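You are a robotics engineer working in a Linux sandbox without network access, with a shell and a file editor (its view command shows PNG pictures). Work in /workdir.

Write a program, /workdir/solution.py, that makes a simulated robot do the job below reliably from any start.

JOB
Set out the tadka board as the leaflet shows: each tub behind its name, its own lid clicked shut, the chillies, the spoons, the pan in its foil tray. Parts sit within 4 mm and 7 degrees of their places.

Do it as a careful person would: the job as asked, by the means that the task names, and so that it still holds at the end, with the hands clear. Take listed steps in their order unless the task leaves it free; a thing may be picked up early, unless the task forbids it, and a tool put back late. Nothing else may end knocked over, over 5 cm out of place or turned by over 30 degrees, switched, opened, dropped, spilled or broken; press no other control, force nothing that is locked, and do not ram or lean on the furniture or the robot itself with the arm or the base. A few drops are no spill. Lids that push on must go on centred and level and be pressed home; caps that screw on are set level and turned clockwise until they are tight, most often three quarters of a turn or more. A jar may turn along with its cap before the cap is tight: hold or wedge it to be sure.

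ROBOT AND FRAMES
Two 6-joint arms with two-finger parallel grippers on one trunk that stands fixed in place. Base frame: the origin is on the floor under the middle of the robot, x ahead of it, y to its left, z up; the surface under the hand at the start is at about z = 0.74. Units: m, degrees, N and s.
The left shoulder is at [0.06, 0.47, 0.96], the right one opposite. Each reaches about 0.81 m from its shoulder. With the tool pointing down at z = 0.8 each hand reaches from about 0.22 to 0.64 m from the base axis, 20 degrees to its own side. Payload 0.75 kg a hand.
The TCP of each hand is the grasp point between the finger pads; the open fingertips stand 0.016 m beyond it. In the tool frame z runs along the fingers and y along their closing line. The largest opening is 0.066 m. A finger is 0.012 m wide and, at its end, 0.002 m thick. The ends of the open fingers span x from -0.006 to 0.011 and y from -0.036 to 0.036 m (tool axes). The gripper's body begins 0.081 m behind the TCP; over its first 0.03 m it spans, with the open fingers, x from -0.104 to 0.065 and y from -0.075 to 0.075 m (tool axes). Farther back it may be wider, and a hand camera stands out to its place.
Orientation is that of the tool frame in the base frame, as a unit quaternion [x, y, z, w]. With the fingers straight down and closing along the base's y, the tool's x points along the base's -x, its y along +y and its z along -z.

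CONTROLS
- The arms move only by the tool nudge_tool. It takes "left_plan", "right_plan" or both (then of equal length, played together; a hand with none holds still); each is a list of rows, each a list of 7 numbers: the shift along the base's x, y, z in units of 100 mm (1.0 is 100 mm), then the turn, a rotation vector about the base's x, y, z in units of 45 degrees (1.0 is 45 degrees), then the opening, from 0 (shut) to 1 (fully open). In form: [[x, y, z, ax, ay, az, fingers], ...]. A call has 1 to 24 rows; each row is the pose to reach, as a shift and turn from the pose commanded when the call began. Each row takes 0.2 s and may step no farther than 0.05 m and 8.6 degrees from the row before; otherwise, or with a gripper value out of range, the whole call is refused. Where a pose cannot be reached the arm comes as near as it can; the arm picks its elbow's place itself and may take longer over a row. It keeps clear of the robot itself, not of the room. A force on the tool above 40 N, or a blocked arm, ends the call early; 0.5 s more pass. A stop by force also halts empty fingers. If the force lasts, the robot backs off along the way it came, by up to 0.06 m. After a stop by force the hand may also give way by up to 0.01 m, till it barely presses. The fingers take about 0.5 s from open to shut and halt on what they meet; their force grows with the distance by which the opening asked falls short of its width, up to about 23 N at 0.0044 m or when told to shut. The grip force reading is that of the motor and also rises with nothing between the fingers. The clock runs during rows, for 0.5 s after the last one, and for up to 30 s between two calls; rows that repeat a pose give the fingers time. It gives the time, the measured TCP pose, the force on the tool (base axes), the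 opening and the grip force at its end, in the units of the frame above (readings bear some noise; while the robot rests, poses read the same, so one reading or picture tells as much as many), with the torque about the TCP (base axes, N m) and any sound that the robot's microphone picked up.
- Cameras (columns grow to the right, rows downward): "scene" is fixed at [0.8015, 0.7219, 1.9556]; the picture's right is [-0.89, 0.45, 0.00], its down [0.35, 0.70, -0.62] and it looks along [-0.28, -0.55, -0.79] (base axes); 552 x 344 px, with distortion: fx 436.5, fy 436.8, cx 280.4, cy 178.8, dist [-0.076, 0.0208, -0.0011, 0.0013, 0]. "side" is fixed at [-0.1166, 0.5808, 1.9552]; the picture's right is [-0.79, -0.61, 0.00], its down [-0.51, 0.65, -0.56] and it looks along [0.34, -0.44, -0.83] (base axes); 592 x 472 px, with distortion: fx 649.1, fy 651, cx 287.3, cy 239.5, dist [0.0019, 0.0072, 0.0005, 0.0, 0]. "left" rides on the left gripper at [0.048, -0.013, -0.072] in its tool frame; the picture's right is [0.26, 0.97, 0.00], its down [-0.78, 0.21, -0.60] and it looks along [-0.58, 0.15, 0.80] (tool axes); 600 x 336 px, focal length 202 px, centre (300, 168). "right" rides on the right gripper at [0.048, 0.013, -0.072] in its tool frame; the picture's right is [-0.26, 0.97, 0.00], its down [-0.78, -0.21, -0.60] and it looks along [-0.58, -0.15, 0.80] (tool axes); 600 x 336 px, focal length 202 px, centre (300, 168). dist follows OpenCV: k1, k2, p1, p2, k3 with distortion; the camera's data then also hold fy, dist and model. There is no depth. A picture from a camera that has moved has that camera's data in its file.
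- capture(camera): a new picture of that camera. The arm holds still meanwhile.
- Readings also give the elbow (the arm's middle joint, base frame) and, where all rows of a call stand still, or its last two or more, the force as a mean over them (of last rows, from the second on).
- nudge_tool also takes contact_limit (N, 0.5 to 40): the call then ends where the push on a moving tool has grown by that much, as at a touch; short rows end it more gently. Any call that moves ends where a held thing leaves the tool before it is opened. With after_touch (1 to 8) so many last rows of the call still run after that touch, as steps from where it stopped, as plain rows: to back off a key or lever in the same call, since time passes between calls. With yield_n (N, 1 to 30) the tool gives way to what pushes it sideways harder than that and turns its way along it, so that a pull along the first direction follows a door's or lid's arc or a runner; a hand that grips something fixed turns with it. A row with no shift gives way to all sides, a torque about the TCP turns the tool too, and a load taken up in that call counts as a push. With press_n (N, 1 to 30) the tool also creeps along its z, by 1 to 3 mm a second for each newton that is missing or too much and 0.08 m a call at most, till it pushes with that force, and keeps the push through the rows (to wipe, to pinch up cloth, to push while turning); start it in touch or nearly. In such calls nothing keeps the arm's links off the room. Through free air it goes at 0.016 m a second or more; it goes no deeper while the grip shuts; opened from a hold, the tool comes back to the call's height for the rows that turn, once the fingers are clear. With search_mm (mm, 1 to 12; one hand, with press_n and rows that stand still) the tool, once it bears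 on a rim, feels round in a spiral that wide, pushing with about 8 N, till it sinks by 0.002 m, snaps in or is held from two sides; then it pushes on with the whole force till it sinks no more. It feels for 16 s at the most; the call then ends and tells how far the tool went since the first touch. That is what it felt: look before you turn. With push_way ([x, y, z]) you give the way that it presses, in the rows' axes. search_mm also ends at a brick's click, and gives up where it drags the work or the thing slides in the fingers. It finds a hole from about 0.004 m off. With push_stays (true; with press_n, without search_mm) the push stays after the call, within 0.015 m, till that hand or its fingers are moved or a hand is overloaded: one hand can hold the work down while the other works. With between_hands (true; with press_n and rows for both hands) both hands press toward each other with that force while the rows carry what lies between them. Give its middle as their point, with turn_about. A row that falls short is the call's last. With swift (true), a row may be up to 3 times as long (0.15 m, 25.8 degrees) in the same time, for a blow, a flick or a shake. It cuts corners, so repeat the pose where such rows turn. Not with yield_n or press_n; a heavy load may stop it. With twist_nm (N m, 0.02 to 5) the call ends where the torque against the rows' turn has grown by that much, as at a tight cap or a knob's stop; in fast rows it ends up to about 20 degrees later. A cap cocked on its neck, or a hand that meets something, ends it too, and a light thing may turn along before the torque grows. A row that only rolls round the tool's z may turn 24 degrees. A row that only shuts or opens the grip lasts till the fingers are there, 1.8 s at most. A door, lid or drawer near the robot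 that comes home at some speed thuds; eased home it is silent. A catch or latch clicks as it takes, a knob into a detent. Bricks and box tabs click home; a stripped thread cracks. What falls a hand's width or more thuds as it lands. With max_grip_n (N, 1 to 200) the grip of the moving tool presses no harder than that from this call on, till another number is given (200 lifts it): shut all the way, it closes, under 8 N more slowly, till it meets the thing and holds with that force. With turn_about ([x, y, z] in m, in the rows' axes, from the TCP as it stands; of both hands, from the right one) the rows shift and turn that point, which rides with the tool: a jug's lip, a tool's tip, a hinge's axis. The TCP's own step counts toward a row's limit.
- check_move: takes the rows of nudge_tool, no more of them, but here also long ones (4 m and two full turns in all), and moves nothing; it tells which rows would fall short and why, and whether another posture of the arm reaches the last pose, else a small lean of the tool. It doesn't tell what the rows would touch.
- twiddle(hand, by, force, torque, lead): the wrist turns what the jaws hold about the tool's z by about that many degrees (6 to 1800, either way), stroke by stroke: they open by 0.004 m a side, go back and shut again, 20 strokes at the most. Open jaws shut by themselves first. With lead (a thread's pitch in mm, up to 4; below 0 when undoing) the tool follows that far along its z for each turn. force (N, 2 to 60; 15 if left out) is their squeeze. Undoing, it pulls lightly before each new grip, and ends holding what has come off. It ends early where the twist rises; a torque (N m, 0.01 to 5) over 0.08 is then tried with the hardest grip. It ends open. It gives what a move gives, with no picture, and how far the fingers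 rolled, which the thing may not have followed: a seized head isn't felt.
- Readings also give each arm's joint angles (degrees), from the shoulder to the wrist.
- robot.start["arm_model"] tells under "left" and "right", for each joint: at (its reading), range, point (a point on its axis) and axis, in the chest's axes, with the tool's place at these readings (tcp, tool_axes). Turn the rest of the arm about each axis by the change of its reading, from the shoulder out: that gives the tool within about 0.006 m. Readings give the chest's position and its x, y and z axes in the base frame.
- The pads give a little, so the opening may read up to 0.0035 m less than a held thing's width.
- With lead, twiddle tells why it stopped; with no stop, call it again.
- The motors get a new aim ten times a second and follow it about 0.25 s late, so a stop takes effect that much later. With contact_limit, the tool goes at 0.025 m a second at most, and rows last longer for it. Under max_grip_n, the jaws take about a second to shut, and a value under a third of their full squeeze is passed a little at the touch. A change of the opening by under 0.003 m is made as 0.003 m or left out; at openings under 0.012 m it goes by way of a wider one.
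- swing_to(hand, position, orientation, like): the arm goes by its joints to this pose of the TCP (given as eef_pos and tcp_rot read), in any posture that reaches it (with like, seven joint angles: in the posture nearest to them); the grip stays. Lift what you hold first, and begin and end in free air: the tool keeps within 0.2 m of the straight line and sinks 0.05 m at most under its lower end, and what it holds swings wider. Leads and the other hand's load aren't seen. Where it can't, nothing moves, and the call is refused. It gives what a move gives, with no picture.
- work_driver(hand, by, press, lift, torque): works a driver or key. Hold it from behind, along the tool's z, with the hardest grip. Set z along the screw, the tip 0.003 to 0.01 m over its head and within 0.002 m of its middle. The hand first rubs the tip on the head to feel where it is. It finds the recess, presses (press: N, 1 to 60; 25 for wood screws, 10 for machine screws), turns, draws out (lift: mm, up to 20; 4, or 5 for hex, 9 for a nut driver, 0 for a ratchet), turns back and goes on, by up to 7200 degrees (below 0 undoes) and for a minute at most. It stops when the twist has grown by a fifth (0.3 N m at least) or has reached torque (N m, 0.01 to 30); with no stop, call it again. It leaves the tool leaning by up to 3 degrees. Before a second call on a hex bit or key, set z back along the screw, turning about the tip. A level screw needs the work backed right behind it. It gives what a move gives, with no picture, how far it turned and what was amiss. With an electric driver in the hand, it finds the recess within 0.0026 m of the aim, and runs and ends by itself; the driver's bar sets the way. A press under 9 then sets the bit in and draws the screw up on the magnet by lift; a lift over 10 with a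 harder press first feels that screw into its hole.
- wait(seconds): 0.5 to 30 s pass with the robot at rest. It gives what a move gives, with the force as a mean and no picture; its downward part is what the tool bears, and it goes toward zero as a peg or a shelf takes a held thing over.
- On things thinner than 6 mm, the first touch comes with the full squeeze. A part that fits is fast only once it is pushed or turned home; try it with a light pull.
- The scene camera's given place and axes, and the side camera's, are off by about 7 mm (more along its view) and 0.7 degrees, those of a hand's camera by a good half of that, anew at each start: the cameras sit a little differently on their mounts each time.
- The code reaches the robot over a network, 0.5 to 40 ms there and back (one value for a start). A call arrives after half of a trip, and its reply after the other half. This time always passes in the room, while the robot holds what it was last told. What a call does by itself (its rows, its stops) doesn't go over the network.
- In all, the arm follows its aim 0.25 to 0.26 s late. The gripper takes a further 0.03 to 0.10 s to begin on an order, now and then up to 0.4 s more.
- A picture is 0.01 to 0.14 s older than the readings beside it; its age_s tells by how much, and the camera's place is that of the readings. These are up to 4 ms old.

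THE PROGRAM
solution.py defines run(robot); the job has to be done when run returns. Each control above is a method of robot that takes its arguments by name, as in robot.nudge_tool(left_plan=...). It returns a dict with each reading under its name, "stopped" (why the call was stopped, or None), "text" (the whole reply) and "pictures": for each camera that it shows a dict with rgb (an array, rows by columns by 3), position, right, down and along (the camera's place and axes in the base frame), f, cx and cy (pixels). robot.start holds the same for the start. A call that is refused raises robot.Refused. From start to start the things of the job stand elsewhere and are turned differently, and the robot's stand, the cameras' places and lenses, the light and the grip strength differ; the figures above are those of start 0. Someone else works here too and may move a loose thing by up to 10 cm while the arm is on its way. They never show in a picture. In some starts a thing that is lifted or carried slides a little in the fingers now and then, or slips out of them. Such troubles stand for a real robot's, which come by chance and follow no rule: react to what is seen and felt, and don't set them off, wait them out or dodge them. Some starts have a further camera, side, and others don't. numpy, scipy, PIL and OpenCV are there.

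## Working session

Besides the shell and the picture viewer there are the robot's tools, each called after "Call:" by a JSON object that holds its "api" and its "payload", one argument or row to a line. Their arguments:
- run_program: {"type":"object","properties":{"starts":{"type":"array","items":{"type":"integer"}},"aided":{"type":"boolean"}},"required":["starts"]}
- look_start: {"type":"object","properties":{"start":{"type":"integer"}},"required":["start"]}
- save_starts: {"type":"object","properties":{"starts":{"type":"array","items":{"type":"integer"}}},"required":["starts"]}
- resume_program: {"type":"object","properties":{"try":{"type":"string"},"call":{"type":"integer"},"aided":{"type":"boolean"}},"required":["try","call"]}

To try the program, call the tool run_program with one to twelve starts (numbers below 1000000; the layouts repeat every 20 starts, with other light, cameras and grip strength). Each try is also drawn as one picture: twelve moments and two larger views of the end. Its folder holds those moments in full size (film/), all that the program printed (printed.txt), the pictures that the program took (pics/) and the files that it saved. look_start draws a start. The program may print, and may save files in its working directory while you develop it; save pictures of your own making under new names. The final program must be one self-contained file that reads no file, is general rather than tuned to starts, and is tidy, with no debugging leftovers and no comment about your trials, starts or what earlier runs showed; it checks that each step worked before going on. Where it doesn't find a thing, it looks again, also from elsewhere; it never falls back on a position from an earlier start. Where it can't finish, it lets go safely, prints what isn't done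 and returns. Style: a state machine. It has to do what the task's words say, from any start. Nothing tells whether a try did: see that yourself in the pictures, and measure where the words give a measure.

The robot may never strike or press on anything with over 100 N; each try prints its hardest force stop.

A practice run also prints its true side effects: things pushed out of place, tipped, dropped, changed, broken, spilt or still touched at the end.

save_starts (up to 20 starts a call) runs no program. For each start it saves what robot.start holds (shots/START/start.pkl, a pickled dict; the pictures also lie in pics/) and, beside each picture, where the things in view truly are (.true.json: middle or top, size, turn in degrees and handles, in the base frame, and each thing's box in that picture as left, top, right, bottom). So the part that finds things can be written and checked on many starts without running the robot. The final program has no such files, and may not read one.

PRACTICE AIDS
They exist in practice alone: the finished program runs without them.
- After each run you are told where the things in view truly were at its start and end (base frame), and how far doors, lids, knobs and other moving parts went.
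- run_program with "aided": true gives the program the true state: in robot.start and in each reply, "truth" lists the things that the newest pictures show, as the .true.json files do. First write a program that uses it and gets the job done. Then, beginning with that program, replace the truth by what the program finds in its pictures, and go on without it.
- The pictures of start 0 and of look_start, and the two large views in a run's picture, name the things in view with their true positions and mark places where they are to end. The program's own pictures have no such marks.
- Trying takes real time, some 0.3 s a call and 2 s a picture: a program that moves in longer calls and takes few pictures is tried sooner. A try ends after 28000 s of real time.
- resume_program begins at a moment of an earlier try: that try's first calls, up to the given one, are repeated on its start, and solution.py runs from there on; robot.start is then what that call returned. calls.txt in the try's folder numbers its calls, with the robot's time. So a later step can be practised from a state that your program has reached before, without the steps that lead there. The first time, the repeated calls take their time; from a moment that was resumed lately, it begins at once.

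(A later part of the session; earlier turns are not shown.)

```bash
cd /workdir && python3 - <<'E'
def sub(p,*pairs):
    p='/workdir/'+p; s=open(p).read()
    for a,b in pairs:
        assert a in s,(p,a); s=s.replace(a,b)
    open(p,'w').write(s)
s=open('/workdir/src/60_job.py').read()
s=s[:s.index('    def plan_(self)')].replace('self.plan','self.transfer')+'''    def plan(self):
        self.tries[self.part, State.PLAN] += 1
        if self.tries[self.part] >= MOST_TRIES or self.tries[self.part, State.PLAN] > 3 * MOST_TRIES:
            self.tries[self.part] = MOST_TRIES
            return State.CHOOSE
        self.transfer = Planner(self.scene, self.arms, self.part).plan()
        if self.transfer is None:
            raise Setback("no grasp will do")
        return State.APPROACH

    def approach(self):
        arm, part, scene = self.transfer.arm, self.part, self.scene
        planned = part.place
        views = self.overview()
        self.take_turn(arm)
        self.travel(arm, backed(part.place @ self.transfer.grasp, STANDOFF))
        views.insert(0, self.look(arm))
        if not scene.refit(part, views):
            part.lose()
            return State.CHOOSE
        if not scene.check_neighbours(part, views[0]):
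            return State.CHOOSE
        change = twist_between(planned, part.place)
        return State.PLAN if norm(change[3:]) > 8 * MM or norm(change[:3]) > 10 * DEG else State.GRASP

    def grasp(self):
        arm, part, grasp = self.transfer.arm, self.part, self.transfer.grasp
        self.tries[part] += 1
        self.transfer.origin = inverse(self.scene.board.place) @ part.place
        tool = part.place @ grasp
        arm.set_opening(part.gape)
        arm.move(backed(tool, 0.022), tool, stride=0.015, free=False)
        if not arm.settle(tool, 1.6 * MM, 2 * MM, tries=2):
            raise Setback("the fingers did not get round it")
        arm.set_opening(0.0, rows=2, max_grip_n=part.squeeze)
        if not self.holds():
            raise Setback("the fingers missed it")
        off = twist_between(np.eye(4), inverse(arm.tool) @ tool) * (0, 1, 0, 1, 0, 1)
        self.held = self.taken = twisted(inverse(grasp), off, np.zeros(3))
        arm.sounds.clear()
        arm.move(raised(tool, 0.02), stride=0.012, free=False)
        return State.CARRY

    def carry(self):
        self.travel(self.transfer.arm, self.tool_for(self.part.socket + 0.016))
        return State.SET_DOWN

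    def set_down(self):
        arm, part = self.transfer.arm, self.part
        for nudge in NUDGES:
            for _ in range(3):
                self.see_held()
                above = self.tool_for(part.socket + 4 * MM, nudge)
                near = norm(twist_between(arm.tool, above)[3:]) < 3 * MM
                arm.settle(above)
                if near:
                    break
            if self.lower(nudge) < 5.5 * MM:
                part.place = arm.tool @ self.held
                part.place[2, 3] = (self.scene.board.place @ self.transfer.target)[2, 3]
                self.let_go(arm, part.gape)
                return State.CHECK
            arm.move(above, stride=0.008, free=False)
        raise Setback("it does not go in")

    def press(self):
        arm, lid = self.transfer.arm, self.part
        self.tries[lid] += 1
        top = apply(lid.place, lid.HEIGHT * UP)
        outward = math.atan2(*(top - shoulder(arm.hand))[1::-1])
        turns, leans = np.radians(list(itertools.product((0, 20, -20), (0, 10, 20, 30, 40, 50)))).T
        tools = np.array([pose(top, tool_rotation(outward + turn, lean)) @ pose(-FINGER_EDGES[1])
                          for turn, lean in zip(turns, leans)])
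        scores = ease(arm, tools, PRESS_GAPE, [], self.scene.obstacles(lid, lid.base)) * np.exp(-turns ** 2 - leans)
        if not scores.any():
            raise Setback("the fingers can't get at it")
        tool = tools[scores.argmax()]
        arm.opening = PRESS_GAPE
        self.travel(arm, raised(tool, 0.02))
        arm.settle(raised(tool, 6 * MM), 1 * MM, 2 * MM)
        arm.move(raised(tool, -3 * MM), stride=0.006, free=False)
        for force in PRESS_FORCES:
            arm.push_down(tool, force)
            if arm.clicked():
                break
        arm.move(tool, raised(tool, 0.02), backed(tool, STANDOFF), stride=0.02, free=False)
        self.calibration.loosen_board(1 * MM)
        lid.place = raised(lid.place, -2 * MM * arm.clicked())
        return State.CHECK

    def check(self):
        arm, part, scene = self.transfer.arm, self.part, self.scene
        arm.set_opening(FULL_OPENING)
        views = [self.look(arm)]
        views = self.overview() + views
        if not scene.refit(part, views):
            part.lose()
            return State.CHOOSE
        if not part.sits(scene.board.place, strict=self.tries[part] < 3):
            return State.PLAN
        if isinstance(part, Lid) and not arm.clicked():
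            return State.PRESS if self.tries[part] < MOST_TRIES else State.CHOOSE
        part.done = True
        return State.CHOOSE

    def inspect(self):
        scene, board = self.scene, self.scene.board.place
        views = []
        for x, y in ((0.074, -0.03), (0.074, 0.06), (-0.073, -0.07), (-0.073, 0.07)):
            views += self.look_at(apply(board, (x, y, 0.02)), yaw_of(board) + math.pi / 2, 0.2, (30, 45, 15))
        for part in scene.parts:
            if part.done:
                scene.refit(part, views)
        return State.FINISH

    def recover(self):
        part, transfer = self.part, self.transfer
        self.tries[part] += 1
        if self.held is not None:
            if self.holds() and transfer.target is not transfer.origin:
                transfer.target = transfer.origin
                return State.CARRY
            if self.holds():
                self.lower(NUDGES[0])
            part.place, self.held = transfer.arm.tool @ self.held, None
            part.lose()
        for arm in self.arms:
            if arm.tool[2, 3] < 0.9:
                arm.relax()
                self.let_go(arm, min(FULL_OPENING, max(arm.opening, arm.width + 10 * MM)))
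        return State.CHOOSE

    def finish(self):
        for arm in self.arms:
            arm.opening = FULL_OPENING
            self.park(arm)
        return State.END


def run(robot):
    job = Job(robot)
    job.run()
    missing = [part.name for step in job.scene.steps for part in step if not part.done]
    print("Not done: " + ", ".join(missing) if missing else "The tadka board is set out.")
'''
s=s.replace('''    def tour(self):''','''    def overview(self):
        """For a part too large to be seen whole from where it is taken, a view from farther off."""
        if not self.part.large:
            return []
        heading = heading_of(self.transfer.arm.hand, self.part.place @ self.transfer.grasp)
        return self.look_at(apply(self.part.place, 0.02 * UP), heading, 0.19, (10, 25, -5))

    def tour(self):''').replace("PRESS_FORCES = (10, 16, 22, 28, 34)","PRESS_FORCES, PRESS_GAPE = (10, 16, 22, 28, 34), 20 * MM")
s=s.replace("self.part = self.transfer = self.held = None","self.part = self.transfer = self.held = self.taken = None")
open('/workdir/src/60_job.py','w').write(s)
sub('src/50_plan.py',('''class Plan:
    """One transfer. `target` lies in the board's frame; unless `final`, the part is taken anew from there."""''','''class Transfer:
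    """One hand's way with a part, between two places that are given in the board's frame."""'''),("    final: bool\n",""),
('''        self.tools = np.array([grasp.tool for grasp in part.grasps])
        self.liking = np.exp([-grasp.cost for grasp in part.grasps])
''',''),('self.tools','self.part.tools'),('self.liking','self.part.liking'),
('"""Triples of the ease of each arm\'s grasps, the target, and whether that is the goal."""','"""Pairs of a target and how well each arm\'s grasps serve on the way by it."""'),
("[(self.joined(here, self.eases(goal, wanted)), goal, True) for","[(goal, self.joined(here, self.eases(goal, wanted))) for"),
("for scores, _, _ in options","for _, scores in options"),
("options.append((0.5 * np.minimum(self.joined(here, there), self.joined(there, ends).max()), station, False))","options.append((station, 0.5 * np.minimum(self.joined(here, there), self.joined(there, ends).max())))"),
("np.array([option[0] for option in options])","np.array([scores for _, scores in options])"),
("arm, tool, (_, target, final) = self.arms[hand], self.part.tools[grasp], options[option]","arm, tool, target = self.arms[hand], part.tools[grasp], options[option][0]"),
("return Plan(arm, tool, to_board @ part.place, to_board @ target, final)","return Transfer(arm, tool, to_board @ part.place, to_board @ target)"))
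sub('src/26_things.py',('''    least_share = 0.5

    def __init__(self, name):
''','''    least_share = 0.5
    grasps = ()

    def __init__(self, name):
        self.tools = np.array([grasp.tool for grasp in self.grasps])
        self.liking = np.exp([-grasp.cost for grasp in self.grasps])
'''),('''    grasps = ()
    girth,''','''    girth,'''),
('''    any_yaw = False
    tolerance = 2.6 * MM
''','''    any_yaw = large = False
    tolerance = 2.6 * MM
'''),
('''        return norm(twist[3:5]), twist[5], tilt_of(self.place) if self.any_yaw else norm(twist[:3])
''','''        return norm(twist[3:5]), twist[5], tilt_of(self.place) if self.any_yaw else norm(twist[:3])

    def sits(self, board, strict):
        sideways, upward, turn = self.miss(board)
        return (sideways < (self.tolerance if strict else 3.9 * MM) and abs(upward) < 4 * MM
                and turn < (4.5 if strict else 6.8) * DEG)
'''),
('''        self.colour, self.paint, self.doubt = colour, PAINTS[colour], math.pi
''','''        self.colour, self.paint = colour, PAINTS[colour]
        self.votes, self.doubt = np.zeros(360), math.pi

    def lose(self):
        super().lose()
        self.votes, self.doubt = np.zeros(360), math.pi
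'''),('"""The place turned about its axis so that the label lies as seen, and the doubt left."""','"""The place turned about its axis so that the label lies as seen now and, less so, before."""'),
("        votes = np.zeros(360)\n        for view","        votes = 0.15 * self.votes\n        for view"),
('''        doubt = max(np.ptp(offsets) / 2, 0 if scores.max() > 0.5 else 30 * DEG)
        return place @ pose(rotation=rot_z(turn)), doubt
''','''        self.doubt = max(np.ptp(offsets) / 2, 0 if scores.max() > 0.5 else 30 * DEG)
        self.votes = np.roll(votes, -round(turn / DEG))
        return place @ pose(rotation=rot_z(turn))
'''),("        self.paint = tub.paint\n        self.shut = False\n","        self.paint = tub.paint\n"),
('''        return hollow.silhouette(self.clouds, eye, self.spacing)
''','''        return hollow.silhouette(self.clouds, eye, self.spacing)

    def miss(self, board):
        """Its turn about the handle is left to the slot."""
        sideways, upward, turn = super().miss(board)
        return sideways, upward, tilt_of(self.place) if turn < 20 * DEG else turn
'''),("    tolerance = 3.3 * MM\n","    large = True\n    tolerance = 3.3 * MM\n"),("    tolerance = 2.3 * MM\n","    large = True\n    tolerance = 2.3 * MM\n"))
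sub('src/45_scene.py',('''            read, doubt = thing.read_label(place, views, self.blinds(thing))
            if thing.place is None or doubt < max(thing.doubt, 5 * DEG):
                place, thing.doubt = read, doubt
''','''            place = thing.read_label(place, views, self.blinds(thing))
            if self.on_board(place):
                self.lids[self.tubs.index(thing)].goal[:2, 3] = (inverse(self.board.place) @ place)[:2, 3]
'''),('''those plainly not where they were count as lost."""
        level = ''','''tells whether none of them is plainly gone."""
        all_there, level = True, '''),('''                    thing.lose()
''','''                    thing.lose()
                    all_there = False
        return all_there
'''))
sub('src/60_job.py',('''            place = fit.place
            if isinstance(part, Tub):
                read, doubt = part.read_label(place, [view], [])
                place = read if doubt < 4 * DEG else place
            self.held = inverse(tool) @ place
''','''            self.held = inverse(tool) @ (part.read_label(fit.place, [view], []) if isinstance(part, Tub) else fit.place)
'''))
sub('src/30_arm.py',('''        self.robot, self.hand, self.calibration = robot, hand, calibration
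''','''        self.robot, self.hand, self.calibration = robot, hand, calibration
        self.sounds = []
'''),('''        self.force = np.array(reply.get(self.hand + "_mean force", reply[self.hand + "_contact_force"]))
        self.reply = reply
''','''        self.reply = reply
        if reply.get("heard"):
            self.sounds.append(str(reply["heard"]))

    def clicked(self):
        return any("snap" in sound or "click" in sound for sound in self.sounds)
'''))
E
cat > dev/trace.py <<'E'

# ---- development only: tracing -------------------------------------------------------------
import pickle, time, traceback, copy
_F=open('log.txt','w'); _SNAP=[]; _REC=[]; _J=[None]; _FITS=[]
np.set_printoptions(precision=1,suppress=True,linewidth=200)
def _log(*a): print(*a,file=_F,flush=True)
def _fmt(tw): return f"r{(tw[:3]/DEG).round(1)} s{(tw[3:]/MM).round(1)}"
def _wrap(cls,name,after):
    f=getattr(cls,name)
    def g(s,*a,**k):
        before=after(s,None,None,*a,**k); r=f(s,*a,**k); after(s,before if before is not None else True,r,*a,**k); return r
    setattr(cls,name,g)
_fo=fit_outline
def fit_outline(*a,**k):
    r=_fo(*a,**k); _FITS.append(r); del _FITS[:-4]; return r
def _state(name):
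    f=getattr(Job,name)
    def g(s):
        R=s.robot; c=time.process_time()
        if name in('choose','plan'):
            k=s.robot; s.robot=None; [setattr(a,'robot',None) for a in s.arms]; _SNAP.append((len(R.log)-1,len(_REC),name,pickle.dumps(s.__dict__))); s.robot=k; [setattr(a,'robot',k) for a in s.arms]
        if name!='choose': _log(f"{name.upper()} {s.part.name if s.part else ''} #{len(R.log)-1} t{max(a.reply['time'] for a in s.arms):.0f}")
        try: r=f(s)
        except Exception as e: _log('  !!',type(e).__name__,e); raise
        if name=='plan' and r is State.APPROACH:
            t=s.transfer; tl=s.part.place@t.grasp; m=twist_between(s.part.goal,t.target)
            _log(f"  {t.arm.hand} head {heading_of(t.arm.hand,tl)/DEG:.0f}->{heading_of(t.arm.hand,s.scene.board.place@t.target@t.grasp)/DEG:.0f} lean {180-tilt_of(tl)/DEG:.0f}{'' if tl[2,0]<=0 else 'neg'} off {norm(m[3:])/MM:.0f}mm {norm(m[:3])/DEG:.0f}d cpu {time.process_time()-c:.1f}")
        if name in('survey','find'): _log('  missing',[t.name for t in (*s.scene.parts,s.scene.holder,*s.scene.mats) if t.place is None],f'cpu {time.process_time()-c:.0f}')
        if name in('survey','bring_board') and s.scene.board.place is not None: b=s.scene.board.place; _log(f"  board {b[0,3]:.3f} {b[1,3]:.3f} {yaw_of(b)/DEG:.1f} cpu {time.process_time()-c:.0f}")
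        if name=='grasp': _log(f"  w {s.transfer.arm.width/MM:.1f} g {s.transfer.arm.reply[s.transfer.arm.hand+'_grip_force']}")
        return r
    setattr(Job,name,g)
for _n in State:
    if _n is not State.END: _state(_n.name.lower())
def _pic(s,b,r):
    if b is not None: j=_J[0]; _REC.append(dict(hand=s.hand,q=s.q.copy(),width=s.width,call=len(j.robot.log)-1,part=j.part.name if j.part else None,held=None if j.held is None else j.held.copy(),taken=j.taken))
_wrap(Arm,'picture',_pic)
def _look(s,b,r,arm):
    if b is not None: _REC[-1].update(camera=r.camera.copy(),tool=arm.tool,board=s.scene.board.place,places={t.name:t.place for t in (*s.scene.parts,s.scene.holder)})
_wrap(Job,'look',_look)
def _refit(s,b,r,thing,views):
    if b is None: _FITS.clear(); return thing.place
    d=twist_between(b,thing.place); m=twist_between(thing.goal,inverse(s.board.place)@thing.place)
    _log(f"  refit {thing.name} p{len(_REC)} {'ok' if r else 'FAIL'}",' '.join(f'{f.share:.2f}/{f.seen}' for f in _FITS),'change',_fmt(d),*(['miss',_fmt(m)] if s.on_board(thing.place) else []),f'doubt {thing.doubt/DEG:.0f}' if isinstance(thing,Tub) else '')
_wrap(Scene,'refit',_refit)
def _held(s,b,r):
    if b is not None: f=_FITS[-1]; d=twist_between(s.taken@pose(inverse(s.taken)[:3,:3]@(FINGERTIP-s.taken[:3,3])),s.held@pose(inverse(s.taken)[:3,:3]@(FINGERTIP-s.taken[:3,3]))); _log(f"  held p{len(_REC)} {f.share:.2f}/{f.seen}",_fmt(d),f"w {s.transfer.arm.width/MM:.1f} board {_FITS[-2].share:.2f}/{_FITS[-2].seen}",f'doubt {s.part.doubt/DEG:.0f}' if isinstance(s.part,Tub) else '')
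_wrap(Job,'see_held',_held)
def _lower(s,b,r,nudge):
    if b is not None: _log(f"  lower {nudge/MM} -> {r/MM:.1f}",_fmt(twist_between(s.tool_for(r),s.transfer.arm.tool)),s.transfer.arm.reply[s.transfer.arm.hand+'_contact_force'])
_wrap(Job,'lower',_lower)
def _push(s,b,r,contact,force):
    if b is not None: _log(f"  push {force}",_fmt(twist_between(contact,s.tool)),s.reply[s.hand+'_contact_force'],s.reply.get('heard') or '')
_wrap(Arm,'push_down',_push)
def _read(s,b,r,reply):
    if b is not None and (reply.get('stopped') or reply.get('heard') not in(None,'snap')): _log('  EVENT',s.hand,reply.get('stopped'),reply.get('heard'))
_wrap(Arm,'read',_read)
def _loosen(s,b,r,shift,place=None):
    if b is not None and shift>1.1*MM: _log(f'  loosen {shift/MM:.1f}')
_wrap(Calibration,'loosen_board',_loosen)
def _lose(s,b,r):
    if b is None and s.place is not None: _log('  LOST',s.name)
_wrap(Thing,'lose',_lose)
def _note(s,b,r,thing,views,area):
    if b is not None and _J[0].part is not None: _log('  search',thing.name,None if thing.place is None else (thing.place[:3,3]/MM).round(),'' if thing.place is None else f'tilt {tilt_of(thing.place)/DEG:.0f}')
_wrap(Scene,'search',_note)
_init=Job.__init__; _run=run
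def _newinit(s,robot):
    _init(s,robot); _J[0]=s
    if globals().get('RESUME'):
        import base64,zlib; d=pickle.loads(zlib.decompress(base64.b64decode(RESUME))); s.__dict__.update(d); s.robot=robot
        for a in s.arms: a.robot=robot
        Job.survey=lambda s: State.CHOOSE
Job.__init__=_newinit
def run(robot):
    R=Rec(robot); t0=time.time()
    try: _run(R)
    except Exception: _log(traceback.format_exc()); print(traceback.format_exc()[-600:])
    finally:
        _log(f'real {time.time()-t0:.0f}s'); R.dump(); pickle.dump(_REC,open('rec.pkl','wb')); pickle.dump(_SNAP,open('snap.pkl','wb'))
E
python3 dev/build.py dev/trace.py && cd /tmp && python3 -c "
import sys; sys.path.insert(0,'/workdir'); import solution" && cd /workdir/dev && cat > p3.py <<'E'
from p1 import *
for s in map(int,sys.argv[1:]):
    sc,arms=world(s)
    for m,c in zip(sc.mats,(np.mean([t.centre for t in sc.tubs],0)-[.075,0,0],np.mean([t.centre for t in [sc.pan,sc.foil,*sc.chillies,*sc.spoons] if tilt_of(t.place)<.3],0))): m.place=pose([c[0],c[1]+np.sign(c[1])*.02,TABLE])
    t0=time.time(); bp=BoardPlanner(sc,arms); w=bp.way(); t1=time.time(); g=w and bp.grips(w)
    print(s,f'front {bp.front:.2f}',w and (len(w),w[-1][:2,3].round(3),round(yaw_of(w[-1])/DEG)),g and (len(g[1]),[(x[:3,3]*1000).round() for x in g[0]]),f'{t1-t0:.1f} {time.time()-t1:.1f}')
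    if g: sc.board.place=w[-1]
    out=[]
    for step in sc.steps:
        for p in step:
            if p.place is None: continue
            t0=time.time()
            for k in range(3):
                t=Planner(sc,arms,p).plan()
                if t is None: out.append(p.name+' NONE'); break
                p.place=sc.board.place@t.target
                if p.sits(sc.board.place,True): break
            if k or time.time()-t0>3: out.append(f'{p.name} x{k+1} {time.time()-t0:.0f}s')
    print('   ',out)
E
python3 p3.py 0 6 10 14 15
```

```text
0 front 0.24 (12, array([ 0.37, -0.02]), -90) (12, [array([-140.,  -61.,    9.]), array([111., 122.,   9.])]) 0.6 0.5
    ['right chilli NONE', 'foil tray x1 4s']
6 front 0.35 (39, array([0.48, 0.01]), -90) (29, [array([ -66., -126.,    8.]), array([139.,  13.,   9.])]) 0.8 0.4
    ['ghee tub x2 0s', 'right chilli NONE', 'medium spoon NONE']
10 front 0.35 (18, array([ 0.48, -0.04]), -90) (18, [array([-140.,  -61.,    9.]), array([139., -67.,   9.])]) 0.6 0.3
    ['right chilli NONE', 'small spoon NONE']
14 front 0.24 (13, array([ 0.37, -0.01]), -2) (13, [array([109., 122.,   9.]), array([ -74., -126.,    9.])]) 10.4 0.2
    ['ghee tub x2 3s', 'right chilli NONE', 'medium spoon NONE']
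15 front 0.25 (21, array([ 0.38, -0.01]), -90) (21, [array([-140.,  -61.,    9.]), array([139., -69.,   9.])]) 0.5 0.3
    ['large spoon x2 2s', 'medium spoon NONE']
```

```bash
cd /workdir && ls && wc -l src/*.py
```

```text
dev
exp
pics
runs
shots
solution.py
src
src_v1
src_v2
start0
tools
view
   183 src/10_geometry.py
   356 src/20_vision.py
    72 src/24_gripper.py
    42 src/25_board.py
   310 src/26_things.py
   331 src/30_arm.py
    76 src/40_find.py
   127 src/45_scene.py
   136 src/50_plan.py
    80 src/55_drag.py
   410 src/60_job.py
  2123 total
```

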